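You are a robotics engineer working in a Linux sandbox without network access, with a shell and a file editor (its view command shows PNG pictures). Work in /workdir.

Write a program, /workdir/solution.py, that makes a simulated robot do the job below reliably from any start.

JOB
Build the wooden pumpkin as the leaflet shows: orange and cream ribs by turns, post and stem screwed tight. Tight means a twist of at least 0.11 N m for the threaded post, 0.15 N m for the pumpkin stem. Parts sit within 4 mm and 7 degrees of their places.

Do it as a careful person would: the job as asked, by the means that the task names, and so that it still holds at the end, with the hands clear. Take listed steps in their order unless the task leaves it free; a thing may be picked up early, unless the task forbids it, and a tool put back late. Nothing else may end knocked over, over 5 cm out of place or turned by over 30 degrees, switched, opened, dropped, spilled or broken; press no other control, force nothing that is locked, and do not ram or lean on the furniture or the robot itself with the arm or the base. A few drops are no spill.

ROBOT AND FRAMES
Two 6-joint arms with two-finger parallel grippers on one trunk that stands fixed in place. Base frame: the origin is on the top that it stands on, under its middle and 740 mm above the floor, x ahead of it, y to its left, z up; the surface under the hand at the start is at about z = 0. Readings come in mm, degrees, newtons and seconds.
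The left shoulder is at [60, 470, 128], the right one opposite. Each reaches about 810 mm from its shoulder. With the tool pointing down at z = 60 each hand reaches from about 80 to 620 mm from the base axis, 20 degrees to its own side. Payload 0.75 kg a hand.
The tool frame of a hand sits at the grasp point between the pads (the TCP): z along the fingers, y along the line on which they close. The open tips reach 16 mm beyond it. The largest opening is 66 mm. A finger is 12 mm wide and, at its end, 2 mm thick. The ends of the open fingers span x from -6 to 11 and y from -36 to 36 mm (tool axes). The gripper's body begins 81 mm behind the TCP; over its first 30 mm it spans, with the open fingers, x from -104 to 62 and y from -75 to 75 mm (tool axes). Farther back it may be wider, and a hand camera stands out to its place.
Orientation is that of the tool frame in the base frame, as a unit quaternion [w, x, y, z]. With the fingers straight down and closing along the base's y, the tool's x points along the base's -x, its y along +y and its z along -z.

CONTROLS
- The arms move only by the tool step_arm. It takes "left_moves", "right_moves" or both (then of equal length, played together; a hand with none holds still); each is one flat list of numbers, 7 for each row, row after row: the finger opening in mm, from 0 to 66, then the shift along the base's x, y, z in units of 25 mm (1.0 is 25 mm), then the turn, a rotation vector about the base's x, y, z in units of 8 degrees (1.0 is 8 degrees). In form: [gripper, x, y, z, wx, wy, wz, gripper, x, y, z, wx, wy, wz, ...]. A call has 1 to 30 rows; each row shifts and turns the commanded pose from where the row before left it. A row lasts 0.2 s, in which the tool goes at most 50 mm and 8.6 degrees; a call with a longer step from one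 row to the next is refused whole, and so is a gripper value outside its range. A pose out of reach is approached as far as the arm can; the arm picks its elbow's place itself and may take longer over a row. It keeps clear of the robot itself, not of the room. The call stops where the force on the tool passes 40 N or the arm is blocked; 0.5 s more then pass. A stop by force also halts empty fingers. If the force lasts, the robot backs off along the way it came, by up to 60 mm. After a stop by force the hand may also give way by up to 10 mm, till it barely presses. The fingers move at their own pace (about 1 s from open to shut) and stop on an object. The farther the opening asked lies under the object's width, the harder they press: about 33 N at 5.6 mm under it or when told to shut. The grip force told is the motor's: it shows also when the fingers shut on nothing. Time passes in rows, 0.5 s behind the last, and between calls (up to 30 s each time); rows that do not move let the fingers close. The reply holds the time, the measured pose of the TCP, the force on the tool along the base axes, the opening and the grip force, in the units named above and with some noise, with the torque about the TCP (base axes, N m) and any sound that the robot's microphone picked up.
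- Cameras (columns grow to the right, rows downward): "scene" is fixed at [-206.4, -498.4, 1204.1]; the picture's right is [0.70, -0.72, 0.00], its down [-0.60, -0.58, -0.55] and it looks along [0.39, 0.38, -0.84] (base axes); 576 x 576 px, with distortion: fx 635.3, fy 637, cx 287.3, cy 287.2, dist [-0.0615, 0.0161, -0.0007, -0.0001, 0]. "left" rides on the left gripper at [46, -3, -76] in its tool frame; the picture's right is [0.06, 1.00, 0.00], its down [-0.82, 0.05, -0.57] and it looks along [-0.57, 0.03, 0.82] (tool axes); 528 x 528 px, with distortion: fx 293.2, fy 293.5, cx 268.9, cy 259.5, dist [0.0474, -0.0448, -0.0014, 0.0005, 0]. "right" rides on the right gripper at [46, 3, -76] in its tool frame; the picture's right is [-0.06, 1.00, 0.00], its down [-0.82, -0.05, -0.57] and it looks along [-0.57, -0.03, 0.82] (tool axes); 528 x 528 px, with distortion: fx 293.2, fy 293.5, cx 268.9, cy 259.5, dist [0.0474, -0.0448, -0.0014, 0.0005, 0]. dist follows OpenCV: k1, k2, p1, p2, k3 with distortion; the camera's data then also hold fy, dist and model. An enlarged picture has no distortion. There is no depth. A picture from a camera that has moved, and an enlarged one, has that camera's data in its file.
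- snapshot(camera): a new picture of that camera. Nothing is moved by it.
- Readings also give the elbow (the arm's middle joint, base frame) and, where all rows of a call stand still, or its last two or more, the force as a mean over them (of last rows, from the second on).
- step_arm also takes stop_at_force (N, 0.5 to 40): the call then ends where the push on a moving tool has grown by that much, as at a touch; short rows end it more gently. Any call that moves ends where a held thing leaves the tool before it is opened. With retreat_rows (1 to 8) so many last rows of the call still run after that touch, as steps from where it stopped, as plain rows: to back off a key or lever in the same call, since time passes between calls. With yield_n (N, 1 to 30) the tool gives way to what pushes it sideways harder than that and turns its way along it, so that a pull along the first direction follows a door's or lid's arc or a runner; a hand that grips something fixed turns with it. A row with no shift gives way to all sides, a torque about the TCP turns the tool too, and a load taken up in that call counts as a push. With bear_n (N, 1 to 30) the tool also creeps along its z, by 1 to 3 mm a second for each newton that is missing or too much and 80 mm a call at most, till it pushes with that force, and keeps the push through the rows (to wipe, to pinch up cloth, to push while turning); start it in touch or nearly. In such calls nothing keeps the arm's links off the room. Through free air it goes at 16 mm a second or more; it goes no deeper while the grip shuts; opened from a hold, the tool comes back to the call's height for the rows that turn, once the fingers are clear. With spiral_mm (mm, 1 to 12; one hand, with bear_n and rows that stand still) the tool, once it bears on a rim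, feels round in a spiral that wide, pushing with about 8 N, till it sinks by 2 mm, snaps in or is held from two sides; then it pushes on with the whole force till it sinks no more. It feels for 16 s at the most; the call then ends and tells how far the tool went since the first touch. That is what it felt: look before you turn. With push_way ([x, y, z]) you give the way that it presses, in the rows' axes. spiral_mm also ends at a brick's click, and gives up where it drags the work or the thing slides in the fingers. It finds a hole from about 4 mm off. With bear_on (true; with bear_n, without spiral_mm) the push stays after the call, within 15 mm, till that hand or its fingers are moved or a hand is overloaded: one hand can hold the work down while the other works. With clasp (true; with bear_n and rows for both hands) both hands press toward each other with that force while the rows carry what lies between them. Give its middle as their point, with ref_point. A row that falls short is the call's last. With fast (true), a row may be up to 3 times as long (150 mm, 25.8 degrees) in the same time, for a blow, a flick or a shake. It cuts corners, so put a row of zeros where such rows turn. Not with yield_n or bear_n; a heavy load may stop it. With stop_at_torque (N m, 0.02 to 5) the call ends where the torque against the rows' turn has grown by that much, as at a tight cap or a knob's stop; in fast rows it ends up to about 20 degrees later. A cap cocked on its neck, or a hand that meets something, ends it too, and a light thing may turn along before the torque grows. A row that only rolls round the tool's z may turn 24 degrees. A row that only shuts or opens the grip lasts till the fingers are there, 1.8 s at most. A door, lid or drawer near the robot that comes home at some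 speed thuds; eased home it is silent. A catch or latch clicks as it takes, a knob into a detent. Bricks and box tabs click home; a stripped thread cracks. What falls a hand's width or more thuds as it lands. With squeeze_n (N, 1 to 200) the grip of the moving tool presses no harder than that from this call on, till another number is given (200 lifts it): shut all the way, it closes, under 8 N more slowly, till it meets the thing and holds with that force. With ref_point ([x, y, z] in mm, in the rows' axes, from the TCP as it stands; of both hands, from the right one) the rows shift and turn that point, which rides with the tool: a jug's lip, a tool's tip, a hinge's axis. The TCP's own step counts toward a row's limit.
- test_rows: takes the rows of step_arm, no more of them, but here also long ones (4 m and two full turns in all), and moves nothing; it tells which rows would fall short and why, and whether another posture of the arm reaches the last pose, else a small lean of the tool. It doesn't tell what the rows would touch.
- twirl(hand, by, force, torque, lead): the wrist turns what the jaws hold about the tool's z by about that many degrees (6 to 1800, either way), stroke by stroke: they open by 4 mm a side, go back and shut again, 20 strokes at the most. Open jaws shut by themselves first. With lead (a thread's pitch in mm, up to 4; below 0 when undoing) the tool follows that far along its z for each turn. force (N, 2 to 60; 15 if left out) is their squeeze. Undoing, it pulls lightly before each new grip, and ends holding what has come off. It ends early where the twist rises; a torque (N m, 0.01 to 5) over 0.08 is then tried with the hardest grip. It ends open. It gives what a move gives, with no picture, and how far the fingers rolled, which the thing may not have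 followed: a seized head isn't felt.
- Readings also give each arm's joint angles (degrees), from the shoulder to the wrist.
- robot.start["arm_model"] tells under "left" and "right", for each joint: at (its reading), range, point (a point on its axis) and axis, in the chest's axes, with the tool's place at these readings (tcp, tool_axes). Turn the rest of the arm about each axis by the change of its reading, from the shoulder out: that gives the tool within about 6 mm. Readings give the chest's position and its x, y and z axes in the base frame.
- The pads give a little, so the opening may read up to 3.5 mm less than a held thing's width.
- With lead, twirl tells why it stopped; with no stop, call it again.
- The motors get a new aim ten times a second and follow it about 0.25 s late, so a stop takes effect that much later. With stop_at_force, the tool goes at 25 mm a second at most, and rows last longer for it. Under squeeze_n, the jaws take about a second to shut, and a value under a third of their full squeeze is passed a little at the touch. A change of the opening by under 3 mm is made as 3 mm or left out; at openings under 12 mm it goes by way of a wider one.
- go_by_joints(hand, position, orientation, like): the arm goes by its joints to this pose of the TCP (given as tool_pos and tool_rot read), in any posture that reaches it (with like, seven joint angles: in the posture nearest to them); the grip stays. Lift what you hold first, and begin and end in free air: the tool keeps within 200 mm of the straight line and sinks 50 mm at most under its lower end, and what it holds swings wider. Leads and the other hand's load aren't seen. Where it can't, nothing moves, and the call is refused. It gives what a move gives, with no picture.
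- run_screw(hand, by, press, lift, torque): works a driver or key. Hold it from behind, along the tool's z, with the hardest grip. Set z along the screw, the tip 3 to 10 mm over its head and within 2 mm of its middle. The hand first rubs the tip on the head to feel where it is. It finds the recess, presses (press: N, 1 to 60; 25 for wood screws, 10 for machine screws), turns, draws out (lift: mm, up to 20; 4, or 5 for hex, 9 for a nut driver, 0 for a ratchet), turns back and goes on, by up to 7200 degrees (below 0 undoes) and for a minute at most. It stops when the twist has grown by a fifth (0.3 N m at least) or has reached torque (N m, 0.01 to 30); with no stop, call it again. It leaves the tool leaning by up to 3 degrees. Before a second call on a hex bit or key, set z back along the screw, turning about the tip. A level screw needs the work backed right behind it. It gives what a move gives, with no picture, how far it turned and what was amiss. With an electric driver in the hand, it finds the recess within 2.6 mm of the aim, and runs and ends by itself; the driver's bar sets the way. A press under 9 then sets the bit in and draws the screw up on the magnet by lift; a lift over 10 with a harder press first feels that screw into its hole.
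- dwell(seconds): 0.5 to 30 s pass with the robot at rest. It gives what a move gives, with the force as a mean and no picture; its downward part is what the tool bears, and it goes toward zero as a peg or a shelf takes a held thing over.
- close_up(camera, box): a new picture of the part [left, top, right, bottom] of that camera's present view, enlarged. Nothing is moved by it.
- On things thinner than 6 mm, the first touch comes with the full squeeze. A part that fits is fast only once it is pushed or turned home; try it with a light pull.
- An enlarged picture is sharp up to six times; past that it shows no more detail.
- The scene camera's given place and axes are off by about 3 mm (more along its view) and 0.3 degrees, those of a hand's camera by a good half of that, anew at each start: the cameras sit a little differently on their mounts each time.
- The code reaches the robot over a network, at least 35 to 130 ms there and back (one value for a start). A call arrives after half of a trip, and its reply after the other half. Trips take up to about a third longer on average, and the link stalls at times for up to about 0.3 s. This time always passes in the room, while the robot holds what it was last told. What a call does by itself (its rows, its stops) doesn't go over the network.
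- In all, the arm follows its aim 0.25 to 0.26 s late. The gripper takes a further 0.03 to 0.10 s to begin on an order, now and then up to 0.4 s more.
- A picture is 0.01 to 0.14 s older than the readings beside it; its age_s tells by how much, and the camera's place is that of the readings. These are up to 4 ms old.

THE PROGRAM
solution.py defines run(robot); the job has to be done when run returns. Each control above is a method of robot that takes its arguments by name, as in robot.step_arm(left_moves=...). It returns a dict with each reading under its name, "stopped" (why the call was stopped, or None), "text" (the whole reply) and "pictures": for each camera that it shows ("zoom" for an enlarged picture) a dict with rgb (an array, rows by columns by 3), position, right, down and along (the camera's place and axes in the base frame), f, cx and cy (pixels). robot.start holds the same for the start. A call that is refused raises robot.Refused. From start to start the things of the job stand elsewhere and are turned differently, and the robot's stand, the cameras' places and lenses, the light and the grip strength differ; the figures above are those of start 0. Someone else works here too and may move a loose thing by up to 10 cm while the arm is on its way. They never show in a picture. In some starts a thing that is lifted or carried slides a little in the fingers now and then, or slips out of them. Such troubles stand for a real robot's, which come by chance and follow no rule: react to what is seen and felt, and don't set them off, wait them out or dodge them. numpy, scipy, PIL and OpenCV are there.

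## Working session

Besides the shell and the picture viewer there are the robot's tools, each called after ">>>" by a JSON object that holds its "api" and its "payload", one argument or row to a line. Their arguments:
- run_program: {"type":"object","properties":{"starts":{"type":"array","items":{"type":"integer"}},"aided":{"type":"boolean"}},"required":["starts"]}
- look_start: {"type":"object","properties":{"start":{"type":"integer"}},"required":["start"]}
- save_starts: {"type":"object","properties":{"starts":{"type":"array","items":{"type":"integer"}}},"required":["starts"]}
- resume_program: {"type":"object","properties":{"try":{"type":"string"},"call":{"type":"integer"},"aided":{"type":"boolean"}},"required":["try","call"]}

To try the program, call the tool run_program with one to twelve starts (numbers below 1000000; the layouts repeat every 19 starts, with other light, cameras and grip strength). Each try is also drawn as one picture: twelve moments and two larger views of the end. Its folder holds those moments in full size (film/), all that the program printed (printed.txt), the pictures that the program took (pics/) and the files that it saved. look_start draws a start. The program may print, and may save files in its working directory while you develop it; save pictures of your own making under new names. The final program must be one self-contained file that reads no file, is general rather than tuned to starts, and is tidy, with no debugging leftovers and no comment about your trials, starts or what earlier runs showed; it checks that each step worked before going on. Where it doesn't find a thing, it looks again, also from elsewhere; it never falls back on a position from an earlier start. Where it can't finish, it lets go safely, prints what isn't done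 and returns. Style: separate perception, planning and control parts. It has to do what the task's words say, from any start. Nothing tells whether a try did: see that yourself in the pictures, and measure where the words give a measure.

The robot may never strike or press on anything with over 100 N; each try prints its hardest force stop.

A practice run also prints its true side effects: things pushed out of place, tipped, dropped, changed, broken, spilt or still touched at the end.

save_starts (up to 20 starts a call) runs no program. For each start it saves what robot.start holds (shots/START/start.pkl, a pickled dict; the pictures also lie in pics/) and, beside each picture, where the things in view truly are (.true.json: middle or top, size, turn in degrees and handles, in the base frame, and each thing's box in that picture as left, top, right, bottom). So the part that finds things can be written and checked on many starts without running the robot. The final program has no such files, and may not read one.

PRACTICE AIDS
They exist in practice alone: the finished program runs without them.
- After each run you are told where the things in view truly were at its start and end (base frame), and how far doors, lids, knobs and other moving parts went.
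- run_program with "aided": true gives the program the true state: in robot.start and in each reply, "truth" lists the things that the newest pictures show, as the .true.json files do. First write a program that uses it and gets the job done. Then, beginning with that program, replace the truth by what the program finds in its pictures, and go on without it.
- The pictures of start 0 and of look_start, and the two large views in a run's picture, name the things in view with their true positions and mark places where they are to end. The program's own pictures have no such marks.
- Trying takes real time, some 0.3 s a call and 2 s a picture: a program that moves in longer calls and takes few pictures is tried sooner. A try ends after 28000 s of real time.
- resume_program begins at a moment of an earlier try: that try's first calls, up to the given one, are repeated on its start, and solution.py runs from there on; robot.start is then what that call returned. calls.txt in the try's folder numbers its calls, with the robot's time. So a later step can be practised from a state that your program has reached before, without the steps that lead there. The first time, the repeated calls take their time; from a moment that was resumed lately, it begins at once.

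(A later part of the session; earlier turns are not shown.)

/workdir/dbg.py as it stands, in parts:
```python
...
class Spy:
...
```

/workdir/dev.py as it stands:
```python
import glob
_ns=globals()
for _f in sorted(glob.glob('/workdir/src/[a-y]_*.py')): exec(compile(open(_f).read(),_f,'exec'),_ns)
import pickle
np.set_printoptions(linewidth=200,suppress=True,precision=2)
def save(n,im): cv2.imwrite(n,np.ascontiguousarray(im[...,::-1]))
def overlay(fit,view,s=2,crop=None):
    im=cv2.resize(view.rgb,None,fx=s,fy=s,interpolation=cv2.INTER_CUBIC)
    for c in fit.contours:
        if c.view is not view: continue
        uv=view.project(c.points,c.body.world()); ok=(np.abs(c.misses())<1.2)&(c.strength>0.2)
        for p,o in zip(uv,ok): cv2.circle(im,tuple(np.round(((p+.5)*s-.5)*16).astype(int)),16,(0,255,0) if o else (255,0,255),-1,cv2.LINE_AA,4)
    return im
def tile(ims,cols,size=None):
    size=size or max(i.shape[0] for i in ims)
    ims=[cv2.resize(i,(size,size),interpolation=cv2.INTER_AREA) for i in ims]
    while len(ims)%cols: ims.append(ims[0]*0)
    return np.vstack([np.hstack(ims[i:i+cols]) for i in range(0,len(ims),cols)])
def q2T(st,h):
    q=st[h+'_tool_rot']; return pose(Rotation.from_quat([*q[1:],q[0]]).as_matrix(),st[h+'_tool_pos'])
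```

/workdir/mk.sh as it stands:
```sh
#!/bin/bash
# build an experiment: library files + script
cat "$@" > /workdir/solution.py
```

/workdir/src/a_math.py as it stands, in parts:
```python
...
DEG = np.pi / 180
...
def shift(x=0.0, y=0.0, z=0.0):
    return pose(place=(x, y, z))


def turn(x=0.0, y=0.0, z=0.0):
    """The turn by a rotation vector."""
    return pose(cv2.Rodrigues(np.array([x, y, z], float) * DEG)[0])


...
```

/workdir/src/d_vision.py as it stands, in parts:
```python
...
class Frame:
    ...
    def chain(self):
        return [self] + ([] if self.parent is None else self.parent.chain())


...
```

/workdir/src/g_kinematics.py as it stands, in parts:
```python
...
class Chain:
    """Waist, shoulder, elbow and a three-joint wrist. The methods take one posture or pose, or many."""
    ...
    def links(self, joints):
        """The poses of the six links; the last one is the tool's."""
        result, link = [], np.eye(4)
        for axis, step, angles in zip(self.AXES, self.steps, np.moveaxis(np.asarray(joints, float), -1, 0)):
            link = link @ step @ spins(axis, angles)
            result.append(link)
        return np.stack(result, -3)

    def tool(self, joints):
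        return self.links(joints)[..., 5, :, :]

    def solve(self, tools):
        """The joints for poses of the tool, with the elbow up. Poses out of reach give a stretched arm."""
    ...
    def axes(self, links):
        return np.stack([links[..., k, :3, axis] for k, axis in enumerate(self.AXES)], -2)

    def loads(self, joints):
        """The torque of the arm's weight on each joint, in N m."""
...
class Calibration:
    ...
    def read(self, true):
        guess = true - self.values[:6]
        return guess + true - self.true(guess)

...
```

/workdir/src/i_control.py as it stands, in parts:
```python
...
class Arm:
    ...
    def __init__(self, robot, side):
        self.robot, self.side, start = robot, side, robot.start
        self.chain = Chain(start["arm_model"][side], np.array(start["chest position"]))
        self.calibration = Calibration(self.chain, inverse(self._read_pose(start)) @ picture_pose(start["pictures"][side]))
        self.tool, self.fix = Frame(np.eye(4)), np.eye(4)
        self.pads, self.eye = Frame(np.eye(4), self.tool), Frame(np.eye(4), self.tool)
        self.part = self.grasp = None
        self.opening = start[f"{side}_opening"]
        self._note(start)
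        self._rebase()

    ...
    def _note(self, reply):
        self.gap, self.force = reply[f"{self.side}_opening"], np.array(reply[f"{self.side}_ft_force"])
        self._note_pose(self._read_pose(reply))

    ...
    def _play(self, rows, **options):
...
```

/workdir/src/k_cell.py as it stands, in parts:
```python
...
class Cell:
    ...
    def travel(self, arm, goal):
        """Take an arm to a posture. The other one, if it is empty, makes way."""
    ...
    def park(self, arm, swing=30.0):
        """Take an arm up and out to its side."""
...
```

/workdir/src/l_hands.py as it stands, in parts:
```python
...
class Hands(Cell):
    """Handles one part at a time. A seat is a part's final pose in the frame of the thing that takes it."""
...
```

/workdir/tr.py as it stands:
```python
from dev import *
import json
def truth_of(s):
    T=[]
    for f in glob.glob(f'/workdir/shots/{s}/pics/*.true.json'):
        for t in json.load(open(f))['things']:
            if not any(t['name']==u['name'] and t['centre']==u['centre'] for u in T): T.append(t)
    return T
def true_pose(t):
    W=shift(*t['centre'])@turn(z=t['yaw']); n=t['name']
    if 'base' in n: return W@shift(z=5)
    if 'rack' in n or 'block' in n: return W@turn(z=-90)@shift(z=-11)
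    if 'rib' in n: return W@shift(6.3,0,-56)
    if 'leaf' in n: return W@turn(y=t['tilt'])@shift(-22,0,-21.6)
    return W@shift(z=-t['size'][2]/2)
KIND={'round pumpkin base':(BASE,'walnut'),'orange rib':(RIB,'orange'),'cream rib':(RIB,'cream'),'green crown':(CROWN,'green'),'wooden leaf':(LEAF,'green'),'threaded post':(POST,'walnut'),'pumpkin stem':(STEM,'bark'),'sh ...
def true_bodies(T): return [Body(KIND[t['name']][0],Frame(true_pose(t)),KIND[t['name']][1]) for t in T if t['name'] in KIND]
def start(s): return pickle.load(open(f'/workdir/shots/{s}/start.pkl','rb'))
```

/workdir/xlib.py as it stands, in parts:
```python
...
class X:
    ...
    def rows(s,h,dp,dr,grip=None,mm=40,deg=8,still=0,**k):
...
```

```bash
cd /workdir/runs/008_start1; grep '^\[' printed.txt | sed -n '46,125p' | cut -c1-200; grep -n twirl calls.txt | cut -c1-200; tail -c 600 calls.txt
```

```text
[ 31    83s cpu  17]   calib [251.61 -17.9 ] 2.38 [1.28 2.14 1.98 2.71 3.06 1.21 2.75 1.61 2.33] [ 0.57  0.12 -0.09 -1.59 -0.1  -0.22 -0.   -0.01  0.    0.02  0.19  0.    0.6  -1.17  2.19 -0.29 -0.01 
[ 31    83s cpu  17] travel right
[ 34    94s cpu  17]   fit f0034_26 base:0.93 | cam[ 0.1 -1.2 -0.2 -0.2  0.1 -0. ]
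[ 34    94s cpu  17]   fit f0034_27 base:0.93 | 
[ 34    94s cpu  18]   calib [251.52 -17.87] 2.35 [1.27 2.11 1.92 2.72 3.04 1.4  2.62 1.43 2.5  1.61] [ 0.59  0.18 -0.11 -1.6  -0.08 -0.2  -0.   -0.01  0.    0.07  0.18  0.    0.67 -1.3   2.14 -0.32 -
[ 34    94s cpu  18] park right
[ 37   104s cpu  18]   fit f0037_28 base:0.92 | cam[-2.3  2.2 -1.6 -0.2  0.1 -0.1]
[ 38   104s cpu  18]   fit f0038_29 rack:0.94 rib:0.93 rib:0.92 rib:0.92 rib:0.91 post:0.88 | long rack[ 2.6  9.1 -0.   0.   0.  -0.1] orange rib[-0.1  0.  -0.1 -0.9  0.4  0.1] orange rib[ 0.   0.1 -0
[ 39   104s cpu  18]   fit f0039_30 rack:0.87 rib:0.95 rib:0.92 rib:0.95 rib:0.90 | short rack[0.2 6.3 0.  0.  0.  0.1]
[ 40   104s cpu  18]   fit f0040_31 block:0.67 leaf:0.82 leaf:0.80 | leaf block[ 3.9  5.2 -0.   0.  -0.   0.1]
[ 41   104s cpu  18]   fit f0041_32 crown:0.64 | crown[ 7.7 -3.  -0.  -0.  -0.   3.8]
[ 42   104s cpu  18]   fit f0042_33 stem:0.87 | stem[ -3.   -5.8   0.    0.    0.  -14.1]
[ 42   104s cpu  18]   world base [251.52 -17.87  24.  ] 2.3 
[ 42   104s cpu  18]   world long rack [396.48 312.22   0.  ] 163.1 
[ 42   104s cpu  18]   world short rack [ 429.44 -327.53    0.  ] 142.5 
[ 42   104s cpu  18]   world leaf block [ 171.37 -209.5    -0.  ] -178.5 
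[ 42   104s cpu  18]   world crown [157.62 149.18  -0.  ] -94.2 
[ 42   104s cpu  18]   world stem [ 325.92 -186.87    0.  ] -25.0 
[ 42   104s cpu  18] [-0.45  0.07 -0.27  0.56 -0.5   0.56 -0.   -0.01 -0.    0.17  0.03  0.   -0.78  0.38 -4.28 -0.37  0.08  0.07]
[ 42   104s cpu  18] [ 0.59  0.18 -0.11 -1.6  -0.08 -0.2  -0.   -0.01  0.    0.07  0.18  0.    0.67 -1.3   2.14 -0.32 -0.02 -0.02]
[ 42   104s cpu  18] 0.9501757184523981 left 159.99999999968514
[ 42   104s cpu  18] pick left post
[ 42   104s cpu  18] reach_for left post
[ 42   104s cpu  18] inspect left post
[ 42   104s cpu  19] travel left
[ 44   110s cpu  19]   fit f0044_34 rack:0.91 rib:0.81 rib:0.86 rib:0.84 rib:0.82 post:0.87 | long rack[ 1.2  0.6 -0.  -0.   0.   0.3] orange rib[-0.2  0.  -0.7 -0.9 -0.2  0.4] orange rib[-0.6 -0.1 -1
[ 45   112s cpu  19] travel left
[ 47   118s cpu  19]   fit f0047_35 rack:0.85 rib:0.00 rib:0.60 rib:0.84 rib:0.89 post:0.72 | long rack[-1.1  0.3  0.   0.   0.  -0. ] orange rib[-0.1  0.  -0.1  0.6 -0.6 -0.2] cream rib[-0.2 -0.1 -0.
[ 57   130s cpu  19] hover left base
[ 57   130s cpu  19] travel left
[ 58   135s cpu  20] watch left
[ 58   135s cpu  20] travel right
[ 62   141s cpu  20]   fit f0062_36 post:0.87/0.82/0.81 base:0.89/0.60/0.88 | pads[ 1.9  0.6 -1.8 -1.  -0.  -0.2] left[-0.8 -0.4 -0.1  0.   0.3  0.1] base[ 0.4 -0.7 -0.   0.   0.  -0. ]
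[ 62   141s cpu  20]    offset [0.59 4.1  0.13] [ 1.76 -0.67 -0.13] doubt 0.1 pads [ 1.87  0.58 -1.81 -1.02 -0.04 -0.19]
[ 71   148s cpu  20]   fit f0071_37 post:0.87/0.83/0.80 base:0.89/0.27/0.88 | 
[ 71   148s cpu  20]    offset [-0.62 -0.89  0.04] [-0.45  0.14 -0.62] doubt 0.1 pads [ 1.74  0.59 -1.65 -1.01  0.02  0.04]
[ 72   150s cpu  20]    lowered to 3 [-1.75  1.16  0.34] [  7.6 -13.9   2.5] 18.4
[ 75   150s cpu  21]   fit f0075_38 post:0.86/0.81/0.82 base:0.89/0.00/0.88 | pads[-0.4  0.1  0.8  0.1  0.  -0. ] left[ 0.3 -0.1 -0.8 -0.1 -0.2 -0.1]
[ 75   150s cpu  21]    offset [-1.1   1.32 -3.18] [0.37 0.2  0.17] doubt 0.1 pads [ 1.31  0.68 -0.8  -0.95  0.03  0.01]
[ 84   156s cpu  21]   fit f0084_39 post:0.82/0.73/0.81 base:0.89/0.00/0.85 | 
[ 84   156s cpu  21]    offset [-1.39  0.04 -2.53] [ 0.21 -0.01 -0.21] doubt 0.1 pads [ 1.07  0.76 -0.49 -0.93  0.19  0.13]
[ 90   160s cpu  21]   fit f0090_40 post:0.84/0.76/0.87 base:0.88/0.00/0.87 | 
[ 90   160s cpu  21]    offset [ 0.03 -0.5  -0.04] [-0.53  0.36 -0.13] doubt 0.1 pads [ 1.1   0.75 -0.52 -0.59  0.64  0.22]
[ 91   161s cpu  21]    lowered to -3 [-2.11 -0.07 -3.59] [ 3.2 -5.8  1.9] 18.4
[ 94   161s cpu  21]   fit f0094_41 post:0.87/0.85/0.89 base:0.90/0.00/0.88 | pads[ 0.4 -0.1 -0.4 -0.1 -0.6  0.1]
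[ 94   161s cpu  21] post [-0.54  0.48  9.94 -0.04 -0.37 14.85]
[ 94   161s cpu  21]   truth round pumpkin base [252.0, -18.0, 19.0] yaw -87.0 tilt 0 [0.0, 38.0]
[ 94   161s cpu  21]   truth threaded post [251.0, -18.0, 109.0] yaw 154.0 tilt 1 [33.0, 184.0]
[ 95   162s cpu  21]    lowered to -6 [-2.43  0.45 -5.66] [-8.3 11.8 -3.5] 18.4
[ 98   162s cpu  21]   fit f0098_42 post:0.82/0.82/0.88 base:0.88/0.00/0.88 | pads[ 0.5  0.  -0.6  0.1 -1.   0.4] left[-0.3  0.1  1.  -0.1  0.  -0. ] cam[ 0.1 -0.  -0.8  0.  -0.   0. ]
[ 98   162s cpu  21] post [-0.27  0.99  7.69  0.31 -0.76 14.51]
[ 98   162s cpu  21]   truth round pumpkin base [252.0, -18.0, 19.0] yaw -87.0 tilt 0 [0.0, 38.0]
[ 98   162s cpu  21]   truth threaded post [251.0, -18.0, 107.0] yaw 154.0 tilt 1 [31.0, 182.0]
[ 99   164s cpu  21]    lowered to -9 [ 0.09 -0.02 -5.87] [ 0.6 -3.1  2.8] 18.4
[102   164s cpu  22]   fit f0102_43 post:0.89/0.80/0.90 base:0.88/0.00/0.88 | 
[102   164s cpu  22] post [ 0.31  0.26  7.87 -0.11  0.18 14.89]
[102   164s cpu  22]   truth round pumpkin base [252.0, -18.0, 19.0] yaw -87.0 tilt 0 [0.0, 38.0]
[102   164s cpu  22]   truth threaded post [253.0, -18.0, 107.0] yaw 154.0 tilt 0 [31.0, 182.0]
[102   164s cpu  22] release left base
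[108   169s cpu  22]   fit f0108_44 post:0.86/0.56/0.84 base:0.89/0.00/0.88 | post[ 0.3 -0.7 -3.  -0.3 -0.2  6.3]
[108   169s cpu  22] post [-0.05 -0.04  5.51 -0.3   0.15 21.22]
[108   169s cpu  22]   truth round pumpkin base [252.0, -18.0, 19.0] yaw -87.0 tilt 0 [0.0, 38.0]
[108   169s cpu  22]   truth threaded post [252.0, -18.0, 104.0] yaw 156.0 tilt 0 [29.0, 180.0]
[108   169s cpu  22] reach_for right post
[108   169s cpu  22] inspect right post
[108   169s cpu  22] travel right
[110   171s cpu  22]   fit f0110_45 base:0.87 post:0.92 | base[ 1.3  0.8 -0.   0.   0.  -0.2] post[-0.   0.   0.3 -0.8 -0.2 -0.3]
[111   173s cpu  22] travel right
[111   173s cpu  22] park left
[114   184s cpu  22]   fit f0114_46 base:0.90 post:0.80 | base[-2.5  0.9 -0.  -0.  -0.   0.4] post[ 0.1 -0.1  0.   1.3 -0.   0.2] right[-0.  -0.4 -1.2 -0.  -0.  -0. ]
[123   258s cpu  22] NOTE twirl fingers rolled : 205.0
[123   258s cpu  22] NOTE twirl strokes : 5
[123   258s cpu  22] clock: 257.5
[125   258s cpu  22]   fit f0125_47 post:0.71/0.87 base:0.83/0.88 | post[ 0.3  0.2 -0.2 -0.1 -0.1 -2.1] base[ 0.4 -1.   0.  -0.  -0.  -0.2] cam[-0.  -0.   1.   0.  -0.1  0. ]
[125   258s cpu  22] post [ 0.24  0.19  5.71  0.17 -0.13 19.04]
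[125   258s cpu  22]   truth round pumpkin base [252.0, -18.0, 19.0] yaw -87.0 tilt 0 [0.0, 38.0]
[125   258s cpu  22]   truth threaded post [252.0, -18.0, 104.0] yaw -47.0 tilt 0 [28.0, 179.0]
[126   281s cpu  22] STOPPED twirl the arm has no room for the strokes
[126   281s cpu  22] NOTE twirl fingers rolled : 3.0
[126   281s cpu  22] NOTE twirl strokes : 3
123:123 257.5 s twirl
126:126 281.1 s twirl
129:129 307.2 s twirl
132:132 330.2 s twirl
135:135 352.6 s twirl
se_up
109 171.3 s step_arm
110 171.4 s close_up
111 172.6 s step_arm
112 178.9 s step_arm
113 183.6 s step_arm
114 183.7 s close_up
115 184.9 s step_arm
116 186.1 s step_arm
117 187.8 s step_arm
118 188.8 s step_arm
119 189.8 s step_arm
120 190.7 s step_arm
121 191.7 s step_arm
122 192.7 s step_arm
123 257.5 s twirl
124 257.6 s close_up
125 257.7 s close_up
126 281.1 s twirl
127 281.1 s close_up
128 281.2 s close_up
129 307.2 s twirl
130 307.3 s close_up
131 307.4 s close_up
132 330.2 s twirl
133 330.2 s close_up
134 330.3 s close_up
135 352.6 s twirl
136 352.7 s close_up
137 352.8 s close_up
```

```bash
cd /workdir/runs/008_start1; grep -A22 'clock: 257.5' printed.txt | grep -v '^left\|^chest' | cut -c1-200; cd /workdir; cat > x3.py <<'E'
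def run(robot):
    spy=Spy(robot); cell=Hands(spy); log=[]; rng=np.random.default_rng(1)
    for a in cell.arms: cell.park(a)
    for a in cell.arms:
        for place,lean in (((250,70*a.chain.outward,260),0),((380,330*a.chain.outward,250),0)):
            T=shift(*place)@turn(y=180)
            cell.travel(a,a.chain.solve(T))
            home=a.command.copy()
            for i in range(45):
                before=a.read.copy(); c0=a.command.copy()
                step=rng.normal(size=6)*np.array([0.5,0.9,0.7,0.4,0.4,0.6])*rng.choice([0.3,1,1.5])-0.2*(a.command-home)
                n=rng.choice([1,1,3,6]); rows=[]
                for k in range(n):
                    b,c=a.chain.tool([a.command,a.command+step/n]); a.command=a.command+step/n
                    rows.append([66,*(c[:3,3]-b[:3,3])/25,*Rotation.from_matrix(c[:3,:3]@b[:3,:3].T).as_rotvec()/DEG/8])
                rows+=[[66,0,0,0,0,0,0]]*rng.choice([0,1,3])
                r=a._play(rows)
                e=dict(side=a.side,place=place,before=before,c0=c0,command=a.command.copy(),read=a.read.copy(),n=n,rows=len(rows),reply={k:v for k,v in r.items() if k.startswith(a.side)})
                if i%9==0:
                    r=spy.dwell(seconds=2); a._note(r); e['later']=a.read.copy(); e['dwell']={k:v for k,v in r.items() if k.startswith(a.side)}
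                log.append(e)
        cell.park(a)
    _pickle.dump(log,open('log.pkl','wb'))
E
./mk.sh src/[a-y]_*.py dbg.py x3.py
```

```text
[123   258s cpu  22] clock: 257.5
right_tool_pos: [249.9, -18.6, 138.3]
right_tool_rot: [-0.017, 0.814, 0.581, -0.011]
right_ft_force: [1.4, 4.1, 2.3]
right_mean force: [1.61, 4.3, 1.99]
right_ft_torque: [-0.03, -0.09, 0.1]
right_opening: 66.0
right_finger_force: 0.1
right_joint angles: [66.3, 27.5, 0.0, 68.0, 2.3, 84.6, 175.0]
right_elbow: [137.0, -295.0, 367.1]
fingers rolled: 205.0
strokes: 5
```

>>> {"api": "run_program", "payload": {
  "starts": [2,5],
  "aided": true
}}

```text
start 2: the program ran to its end; ended at 333 s after 208 calls; force stops 0; side effects: none; picture: runs/009_start2/film.png
truly, at the start (base frame, mm): round pumpkin base middle [260.0, -64.0, 19.0], turned -83.0 degrees; orange rib middle [414.0, 403.0, 78.0], turned 149.0 degrees; cream rib middle [368.0, 327.0, 78.0], turned 149.0 degrees; orange rib middle [391.0, 365.0, 78.0], turned 149.0 degrees; cream rib middle [500.0, -279.0, 78.0], turned -143.0 degrees; orange rib middle [474.0, -243.0, 78.0], turned -143.0 degrees; cream rib middle [346.0, 289.0, 78.0], turned 149.0 degrees; orange rib middle [526.0, -314.0, 78.0], turned -143.0 degrees; cream rib middle [553.0, -349.0, 78.0], turned -143.0 degrees; green crown middle [232.0, 92.0, 11.0], turned -92.0 degrees; wooden leaf middle [182.0, -272.0, 43.0], turned -161.0 degrees; wooden leaf middle [197.0, -314.0, 43.0], turned -161.0 degrees; threaded post middle [318.0, 255.0, 81.0], turned 59.0 degrees; pumpkin stem middle [335.0, -230.0, 22.0], turned 70.0 degrees; short rib rack middle [508.0, -300.0, 11.0], turned -53.0 degrees; long rib rack middle [363.0, 330.0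, 11.0], turned -121.0 degrees
truly, at the end (base frame, mm): round pumpkin base middle [260.0, -64.0, 19.0], turned -83.0 degrees; orange rib middle [414.0, 403.0, 78.0], turned 149.0 degrees; cream rib middle [368.0, 327.0, 78.0], turned 149.0 degrees; orange rib middle [391.0, 365.0, 78.0], turned 149.0 degrees; cream rib middle [500.0, -279.0, 78.0], turned -143.0 degrees; orange rib middle [474.0, -243.0, 78.0], turned -143.0 degrees; cream rib middle [346.0, 289.0, 78.0], turned 149.0 degrees; orange rib middle [526.0, -314.0, 78.0], turned -143.0 degrees; cream rib middle [553.0, -349.0, 78.0], turned -143.0 degrees; green crown middle [232.0, 92.0, 11.0], turned -92.0 degrees; wooden leaf middle [182.0, -272.0, 43.0], turned -161.0 degrees; wooden leaf middle [197.0, -314.0, 43.0], turned -161.0 degrees; threaded post middle [318.0, 255.0, 81.0], turned 59.0 degrees; pumpkin stem middle [335.0, -230.0, 22.0], turned 70.0 degrees; figure rack middle [440.0, 855.0, 37.0], turned -90.0 degrees; long rib rack middle [363.0, 330.0, 11.0], turned -121.0 degrees

start 5: the program crashed; ended at 0 s after 1 calls; force stops 0; side effects: none; picture: runs/009_start5/film.png
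truly, at the start (base frame, mm): round pumpkin base middle [212.0, -77.0, 19.0], turned -94.0 degrees; orange rib middle [431.0, 369.0, 78.0], turned 160.0 degrees; cream rib middle [401.0, 286.0, 78.0], turned 160.0 degrees; orange rib middle [416.0, 328.0, 78.0], turned 160.0 degrees; cream rib middle [517.0, -250.0, 78.0], turned 165.0 degrees; orange rib middle [528.0, -207.0, 78.0], turned 165.0 degrees; cream rib middle [386.0, 245.0, 78.0], turned 160.0 degrees; orange rib middle [506.0, -292.0, 78.0], turned 165.0 degrees; cream rib middle [495.0, -335.0, 78.0], turned 165.0 degrees; green crown middle [195.0, 122.0, 11.0], turned -92.0 degrees; wooden leaf middle [273.0, -322.0, 43.0], turned 149.0 degrees; wooden leaf middle [250.0, -360.0, 43.0], turned 149.0 degrees; threaded post middle [365.0, 206.0, 81.0], turned 70.0 degrees; pumpkin stem middle [229.0, -223.0, 22.0], turned 116.0 degrees; long rib rack middle [395.0, 289.0, 11.0], turned -110.0 degrees; short rib rack middle [505.0, -269.0, 11.0], turned -105.0 degrees
truly, at the end (base frame, mm): round pumpkin base middle [212.0, -77.0, 19.0], turned -94.0 degrees; orange rib middle [431.0, 369.0, 78.0], turned 160.0 degrees; cream rib middle [401.0, 286.0, 78.0], turned 160.0 degrees; orange rib middle [416.0, 328.0, 78.0], turned 160.0 degrees; cream rib middle [517.0, -250.0, 78.0], turned 165.0 degrees; orange rib middle [528.0, -207.0, 78.0], turned 165.0 degrees; cream rib middle [386.0, 245.0, 78.0], turned 160.0 degrees; orange rib middle [506.0, -292.0, 78.0], turned 165.0 degrees; cream rib middle [495.0, -335.0, 78.0], turned 165.0 degrees; green crown middle [195.0, 122.0, 11.0], turned -92.0 degrees; wooden leaf middle [273.0, -322.0, 43.0], turned 149.0 degrees; wooden leaf middle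 [250.0, -360.0, 43.0], turned 149.0 degrees; threaded post middle [365.0, 206.0, 81.0], turned 70.0 degrees; pumpkin stem middle [229.0, -223.0, 22.0], turned 116.0 degrees; long rib rack middle [395.0, 289.0, 11.0], turned -110.0 degrees; short rib rack middle [505.0, -269.0, 11.0], turned -105.0 degrees
Traceback (most recent call last):
  File "solution.py", line 1697, in run
    for a in cell.arms: cell.park(a)
                        ~~~~~~~~~^^^
  File "solution.py", line 1465, in park
    arm.follow(path, space.clearance(path))
    ~~~~~~~~~~^^^^^^^^^^^^^^^^^^^^^^^^^^^^^
  File "solution.py", line 1175, in follow
    self._play([self._row(posture) for posture in group] + [self._row(group[-1])])
    ~~~~~~~~~~^^^^^^^^^^^^^^^^^^^^^^^^^^^^^^^^^^^^^^^^^^^^^^^^^^^^^^^^^^^^^^^^^^^^
  File "solution.py", line 1186, in _play
    reply = self.robot.step_arm(**{f"{self.side}_moves": [float(value) for row in rows for value in row]}, **options)
  File "solution.py", line 1649, in call
    r=getattr(s.r,name)(**k); _D.n+=1; _D.clock=r.get('clock',_D.clock); s._truth(r); _D.last=r
Refused: 66.1 is not a number from 0 to 66
```

```bash
cd /workdir; sed -i 's/self.opening = start\[f"{side}_opening"\]/self.opening = OPEN/' src/i_control.py; cat > m17.py <<'E'
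from tr import *
import sys
L=pickle.load(open(sys.argv[1],'rb')); st=start(2)
for side in('left','right'):
  c=Chain(st['arm_model'][side],np.array(st['chest position']))
  for place in dict.fromkeys(e['place'] for e in L if e['side']==side):
    E=[e for e in L if e['side']==side and e['place']==place]
    err=np.array([e['command']-e['read'] for e in E]); mv=np.array([e['read']-e['before'] for e in E]); tau=[]
    for e in E:
        l=c.links(e['read']); ax=c.axes(l); r=e['reply']; F=np.array(r[side+'_ft_force']); T=np.array(r[side+'_ft_torque'])
        tau.append((ax*(np.cross((l[5,:3,3]-l[:,:3,3])/1000,F)+T)).sum(1))
    tau=np.array(tau)
    print(side,place,E[0]['read'],'loads',c.loads(E[0]['read']))
    for j in range(6):
        A=np.c_[tau[:,j],np.ones(len(E))]; k=np.linalg.lstsq(A,err[:,j],rcond=None)[0]; res=err[:,j]-A@k
        up,dn=mv[:,j]>0.05,mv[:,j]<-0.05; still=np.abs(mv[:,j])<=0.05
        print(f' J{j+1} deg/Nm {k[0]:.3f} off {k[1]:.2f} res {res.std():.3f} | up {err[up,j].mean()-k[1]:.2f}±{err[up,j].std():.2f} ({up.sum()}) dn {err[dn,j].mean()-k[1]:.2f}±{err[dn,j].std():.2f} ({dn.sum()}) still range {err[still,j].min()-k[1]:.2f} {err[still,j].max()-k[1]:.2f}  creep {max(np.abs(e["later"]-e["read"])[j] for e in E if "later" in e):.2f}')
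    if side=='left' and place[0]==250:
        for j in (1,):
            print([ (round(a,2),round(b,2),e['n']) for a,b,e in sorted(zip(mv[:,j].tolist(),err[:,j].tolist(),E),key=first)])
E
python m17.py runs/009_start2/log.pkl
```

```text
left (250, np.float64(70.0), 260) [-64.9   18.76  59.94   1.28 102.36 -64.87] loads [ 0.    7.47  4.1  -0.02 -0.01  0.  ]
 J1 deg/Nm -0.429 off 0.27 res 0.179 | up 0.17±0.15 (12) dn -0.26±0.16 (8) still range -0.41 0.32  creep 0.02
 J2 deg/Nm -0.074 off -0.43 res 0.499 | up 0.29±0.25 (19) dn -0.43±0.54 (11) still range -1.19 0.49  creep 0.05
 J3 deg/Nm -0.107 off 0.00 res 0.337 | up 0.12±0.38 (15) dn -0.18±0.40 (15) still range -0.69 0.68  creep 0.08
 J4 deg/Nm -0.444 off -0.51 res 0.150 | up 0.04±0.16 (15) dn -0.01±0.12 (14) still range -0.37 0.35  creep 0.05
 J5 deg/Nm -0.014 off -0.06 res 0.218 | up -0.13±0.18 (17) dn 0.10±0.20 (24) still range -0.31 0.02  creep 0.13
 J6 deg/Nm -2.073 off 0.03 res 0.184 | up 0.15±0.30 (13) dn -0.10±0.18 (15) still range -0.53 0.37  creep 0.12
[(-1.73, -0.95, np.int64(1)), (-1.71, -1.24, np.int64(1)), (-1.2, -1.33, np.int64(1)), (-0.68, -1.18, np.int64(3)), (-0.55, -1.48, np.int64(6)), (-0.34, -1.71, np.int64(6)), (-0.09, -0.5, np.int64(3)), (-0.07, -0.05, np.int64(1)), (-0.07, -0.18, np.int64(1)), (-0.06, -0.33, np.int64(1)), (-0.05, -0.5, np.int64(1)), (-0.04, -0.38, np.int64(1)), (-0.03, -1.62, np.int64(1)), (-0.02, 0.06, np.int64(6)), (-0.02, -0.53, np.int64(3)), (-0.01, -0.61, np.int64(1)), (-0.01, -1.09, np.int64(1)), (0.0, -1.41, np.int64(6)), (0.01, -0.32, np.int64(1)), (0.01, -0.17, np.int64(1)), (0.03, -0.3, np.int64(6)), (0.03, -0.17, np.int64(1)), (0.03, -0.21, np.int64(1)), (0.04, -0.43, np.int64(6)), (0.05, -0.41, np.int64(1)), (0.05, -0.52, np.int64(1)), (0.05, -0.14, np.int64(3)), (0.07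, -0.08, np.int64(1)), (0.08, 0.16, np.int64(3)), (0.08, -0.52, np.int64(1)), (0.09, -0.15, np.int64(6)), (0.1, 0.04, np.int64(1)), (0.11, -0.58, np.int64(1)), (0.12, -0.03, np.int64(1)), (0.15, -0.77, np.int64(3)), (0.25, -0.23, np.int64(6)), (0.25, -0.05, np.int64(6)), (0.26, -0.43, np.int64(1)), (0.27, 0.09, np.int64(3)), (0.3, -0.04, np.int64(3)), (0.4, -0.13, np.int64(1)), (0.71, -0.13, np.int64(6)), (0.74, 0.07, np.int64(1)), (0.76, 0.09, np.int64(6)), (1.23, 0.15, np.int64(1))]
left (380, np.float64(330.0), 250) [-22.53  -2.91  88.96  -0.76  93.38 -23.15] loads [0.   5.17 4.2  0.01 0.01 0.  ]
 J1 deg/Nm -0.734 off -0.26 res 0.214 | up 0.10±0.19 (14) dn -0.24±0.24 (17) still range -0.35 0.67  creep 0.07
 J2 deg/Nm -0.345 off -0.05 res 0.316 | up 0.40±0.12 (11) dn -0.46±0.25 (18) still range -0.69 0.58  creep 0.08
 J3 deg/Nm -0.132 off -0.13 res 0.195 | up 0.20±0.25 (16) dn -0.15±0.24 (20) still range -0.33 0.38  creep 0.12
 J4 deg/Nm 0.000 off 0.29 res 0.160 | up 0.07±0.14 (17) dn -0.07±0.15 (18) still range -0.17 0.34  creep 0.15
 J5 deg/Nm -0.092 off -0.09 res 0.175 | up -0.02±0.19 (17) dn 0.04±0.19 (22) still range -0.26 0.19  creep 0.09
 J6 deg/Nm -2.747 off -0.37 res 0.203 | up 0.20±0.23 (21) dn -0.25±0.29 (13) still range -0.36 0.44  creep 0.06
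right (250, np.float64(-70.0), 260) [ 65.69  19.74  58.71  -0.96 102.51  65.15] loads [ 0.    7.56  4.1   0.01 -0.01  0.  ]
 J1 deg/Nm -0.425 off -0.40 res 0.163 | up 0.16±0.15 (16) dn -0.17±0.10 (9) still range -0.41 0.35  creep 0.04
 J2 deg/Nm -0.167 off -1.24 res 0.461 | up 0.32±0.25 (13) dn -0.34±0.42 (22) still range -0.72 0.56  creep 0.10
 J3 deg/Nm -0.099 off 1.08 res 0.257 | up 0.15±0.29 (18) dn -0.15±0.27 (21) still range -0.70 0.30  creep 0.18
 J4 deg/Nm -0.275 off 1.08 res 0.131 | up 0.00±0.13 (20) dn 0.00±0.16 (18) still range -0.02 0.13  creep 0.11
 J5 deg/Nm -0.065 off -0.90 res 0.195 | up -0.07±0.21 (22) dn 0.06±0.23 (15) still range -0.18 0.31  creep 0.13
 J6 deg/Nm -1.730 off -0.24 res 0.162 | up 0.14±0.16 (16) dn -0.10±0.19 (19) still range -0.35 0.23  creep 0.03
right (380, np.float64(-330.0), 250) [23.17 -3.24 89.52  0.44 92.42 23.08] loads [ 0.    5.14  4.21 -0.01  0.02  0.  ]
 J1 deg/Nm -0.556 off -0.35 res 0.175 | up 0.16±0.14 (18) dn -0.17±0.16 (12) still range -0.34 0.33  creep 0.06
 J2 deg/Nm -0.141 off -0.15 res 0.339 | up 0.19±0.26 (22) dn -0.51±0.16 (8) still range -0.43 0.32  creep 0.06
 J3 deg/Nm -0.142 off 0.21 res 0.189 | up 0.18±0.28 (17) dn -0.30±0.18 (18) still range -0.77 0.33  creep 0.14
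 J4 deg/Nm -0.120 off 0.57 res 0.154 | up 0.04±0.16 (21) dn -0.06±0.16 (16) still range -0.17 0.17  creep 0.11
 J5 deg/Nm -0.039 off -0.11 res 0.155 | up -0.01±0.17 (19) dn -0.02±0.16 (22) still range -0.09 0.09  creep 0.12
 J6 deg/Nm -2.282 off -0.53 res 0.169 | up 0.13±0.28 (18) dn -0.16±0.12 (20) still range -0.26 0.24  creep 0.13
```

```bash
cd /workdir; cat > m18.py <<'E'
from tr import *
L=pickle.load(open('runs/009_start2/log.pkl','rb')); st=start(2)
E=L[90:135]; c=Chain(st['arm_model']['right'],np.array(st['chest position']))
e0=np.mean([e['command']-e['read'] for e in E],0)
for e in E[1:36]:
    r=e['reply']; q=np.array(r['right_joint angles'])[[0,1,3,4,5,6]]
    l=c.links(e['read']); ax=c.axes(l); F=np.array(r['right_ft_force']); T=np.array(r['right_ft_torque'])
    tau=(ax*(np.cross((l[5,:3,3]-l[:,:3,3])/1000,F)+T)).sum(1)
    print(e['n'],e['rows'],' | '.join(f"{(e['command']-e['c0'])[j]:5.2f} {(e['read']-e['before'])[j]:5.2f} e{(e['command']-e['read']-e0)[j]:5.2f} t{tau[j]:5.1f}" for j in (0,1,2,4)), (q-e['read'])[[1,2,4]])
E
python m18.py
```

```text
6 7 -0.90 -0.72 e-0.20 t  0.1 |  1.96  1.93 e 0.67 t  0.6 |  0.34 -0.08 e-0.18 t  2.5 | -0.42  0.06 e-0.17 t  1.8 [-0.04  0.01 -0.05]
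1 1 -1.96 -2.01 e-0.15 t  0.5 | -1.88 -0.75 e-0.47 t -0.1 |  1.09  0.77 e 0.15 t -2.6 |  0.74  0.28 e 0.28 t -2.3 [ 0.01 -0.05 -0.04]
3 4  0.29 -0.02 e 0.16 t  0.1 | -0.52 -0.26 e-0.73 t  2.0 | -0.33 -0.05 e-0.13 t  1.1 | -0.07  0.42 e-0.21 t -0.3 [-0.03  0.   -0.06]
1 4  0.04  0.02 e 0.18 t -0.2 |  0.43 -0.13 e-0.18 t  1.4 | -0.75 -0.42 e-0.46 t  1.9 | -1.37 -1.54 e-0.03 t  0.8 [ 0.1  -0.18  0.09]
6 9  1.60  1.56 e 0.22 t -0.5 |  0.32  0.04 e 0.11 t  1.5 | -0.60 -0.70 e-0.36 t  2.8 | -0.40 -0.38 e-0.04 t  1.7 [ 0.16 -0.18  0.17]
1 4  0.19  0.13 e 0.27 t -0.3 |  0.15  0.15 e 0.11 t  0.0 |  0.49 -0.25 e 0.38 t  0.8 |  0.50  0.66 e-0.20 t  0.7 [ 0.01 -0.02  0.01]
6 7 -0.42  0.04 e-0.18 t -0.3 |  0.74  0.29 e 0.56 t -0.8 |  0.67  0.77 e 0.28 t  0.0 |  0.26  0.01 e 0.05 t  0.4 [ 0.02 -0.09  0.01]
1 1 -0.02 -0.10 e-0.11 t -0.0 | -0.17 -0.07 e 0.46 t -1.0 | -0.05  0.19 e 0.04 t -2.0 |  0.29  0.03 e 0.31 t -1.2 [ 0.09 -0.18  0.07]
1 4 -0.11  0.01 e-0.22 t  0.2 | -1.23 -0.36 e-0.41 t -0.4 |  0.57  0.64 e-0.02 t -3.6 |  0.64  0.40 e 0.55 t -3.1 [ 0.05 -0.12  0.08]
6 9  0.12  0.07 e-0.16 t  0.1 | -0.33  0.00 e-0.65 t  2.0 | -0.12 -0.06 e-0.21 t  1.5 |  0.07  0.63 e 0.03 t  0.1 [ 0.05 -0.08  0.09]
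1 1 -0.06 -0.05 e-0.17 t  0.0 |  0.09 -0.01 e-0.55 t  1.7 | -0.15 -0.36 e 0.00 t  2.0 | -0.03  0.26 e-0.26 t  0.7 [ 0.05 -0.02  0.02]
1 2 -0.46 -0.50 e-0.14 t -0.2 |  1.06 -0.07 e 0.58 t -0.7 |  0.06  0.13 e-0.07 t -0.6 | -0.58 -1.11 e 0.27 t -0.1 [ 0.12 -0.15  0.13]
1 2 -0.31 -0.42 e-0.03 t -0.1 | -2.19 -1.05 e-0.55 t  1.0 | -0.25 -0.04 e-0.27 t -1.1 | -0.08 -0.04 e 0.23 t -1.6 [ 0.08 -0.11  0.07]
6 9 -0.00 -0.05 e 0.02 t -0.2 |  0.19 -0.22 e-0.14 t  1.0 |  0.19  0.11 e-0.19 t -0.0 |  0.25  0.27 e 0.21 t -0.7 [ 0.1  -0.22  0.1 ]
1 1  1.07  0.92 e 0.17 t -0.2 |  0.09  0.22 e-0.27 t -0.9 |  1.50  0.76 e 0.55 t -2.9 | -0.05  0.01 e 0.15 t -2.1 [-0.03  0.13 -0.11]
1 2  0.37  0.33 e 0.21 t -0.1 |  0.02 -0.14 e-0.11 t  0.9 | -0.71  0.19 e-0.34 t  0.4 |  0.27  0.52 e-0.10 t -0.1 [ 0.11 -0.16  0.07]
6 7 -0.36 -0.00 e-0.15 t -0.1 | -0.28  0.02 e-0.41 t  1.3 | -0.13 -0.58 e 0.10 t  1.0 |  0.08  0.14 e-0.17 t  0.1 [-0.01  0.02  0.02]
3 6  0.36  0.01 e 0.20 t -0.2 | -0.09 -0.06 e-0.44 t  1.2 | -0.30 -0.15 e-0.05 t  1.9 |  0.09  0.11 e-0.19 t  1.0 [ 0.04 -0.14  0.01]
3 3 -0.02  0.06 e 0.12 t -0.3 | -0.63 -0.38 e-0.75 t  1.6 | -0.44 -0.08 e-0.22 t  0.5 |  0.39 -0.11 e 0.18 t -0.5 [ 0.06 -0.07  0.09]
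1 4  0.19  0.19 e 0.12 t -0.2 |  0.33 -0.05 e-0.37 t  1.9 | -0.21  0.04 e-0.47 t  1.4 | -0.02 -0.24 e 0.39 t  0.1 [ 0.12 -0.21  0.13]
6 7  0.30  0.14 e 0.29 t -0.3 |  2.05  1.10 e 0.59 t -0.3 |  0.46 -0.28 e 0.27 t  1.1 |  0.10  0.68 e-0.19 t  1.1 [-0.08  0.08 -0.15]
1 1  0.00  0.05 e 0.23 t  0.1 | -1.75 -0.62 e-0.54 t -0.3 |  1.16  1.09 e 0.35 t -3.4 |  0.39  0.21 e-0.01 t -2.8 [ 0.04 -0.01  0.04]
1 4 -0.29  0.05 e-0.11 t  0.4 |  0.27 -0.18 e-0.08 t  0.4 | -0.88 -0.29 e-0.25 t -0.1 | -0.06  0.02 e-0.08 t -0.3 [ 0.02 -0.02  0.03]
6 9 -0.31 -0.11 e-0.31 t -0.2 |  0.60  0.08 e 0.44 t  1.4 | -0.18 -0.47 e 0.04 t  3.6 |  0.81  0.98 e-0.26 t  2.3 [ 0.04 -0.06  0.05]
3 4  0.18 -0.01 e-0.13 t -0.0 |  0.09  0.12 e 0.41 t  1.1 | -0.30 -0.32 e 0.06 t  3.1 | -0.20 -0.22 e-0.24 t  2.1 [ 0.02 -0.03 -0.04]
6 9  0.24  0.05 e 0.06 t -0.1 |  0.09  0.11 e 0.39 t  0.1 |  0.16 -0.01 e 0.24 t  1.3 | -0.40 -0.25 e-0.40 t  1.1 [ 0.11 -0.12  0.11]
1 2 -0.01 -0.01 e 0.06 t  0.0 |  0.29  0.04 e 0.63 t  1.2 | -0.77 -0.17 e-0.36 t  3.5 |  0.39 -0.09 e 0.07 t  2.3 [ 0.07 -0.25  0.2 ]
1 2  0.01  0.05 e 0.02 t -0.4 | -0.03  0.09 e 0.42 t -0.3 | -0.08 -0.34 e 0.08 t  0.6 | -0.09  0.10 e-0.20 t  0.8 [ 0.09 -0.14  0.11]
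1 4  0.23  0.05 e 0.20 t -0.0 | -0.79  0.03 e-0.39 t  0.9 | -0.39 -0.33 e 0.02 t  0.4 |  1.04  0.93 e-0.10 t -0.2 [ 0.06 -0.11  0.08]
1 4 -1.16 -0.69 e-0.27 t  0.2 |  0.82 -0.12 e 0.54 t  1.4 | -0.69 -0.01 e-0.66 t  3.2 | -0.19 -0.39 e 0.10 t  2.0 [ 0.08 -0.2   0.07]
1 2 -1.19 -1.19 e-0.27 t -0.4 | -0.20 -0.05 e 0.40 t  0.8 | -1.47 -1.62 e-0.51 t  2.5 |  0.14  0.31 e-0.07 t  1.8 [ 0.03 -0.08  0.06]
1 2  0.15  0.07 e-0.18 t  0.3 | -1.57 -0.51 e-0.66 t  2.0 |  0.35  0.03 e-0.19 t  1.2 | -1.26 -1.26 e-0.06 t -0.2 [ 0.04 -0.21  0.13]
6 6  0.47 -0.03 e 0.31 t -0.3 | -0.24 -0.30 e-0.60 t -0.9 |  1.49  0.59 e 0.71 t -3.6 | -0.42 -0.37 e-0.11 t -2.8 [ 0.05 -0.1  -0.01]
6 9  0.47  0.51 e 0.28 t -0.2 |  0.45 -0.20 e 0.05 t  0.5 | -0.03  0.79 e-0.11 t  1.3 | -0.08 -0.22 e 0.03 t  0.8 [ 0.14 -0.2   0.22]
1 4 -0.05  0.09 e 0.14 t -0.5 |  0.34  0.10 e 0.29 t -1.2 |  0.21 -0.11 e 0.21 t -2.0 | -0.29 -0.66 e 0.39 t -1.1 [ 0.04 -0.09  0.07]
```

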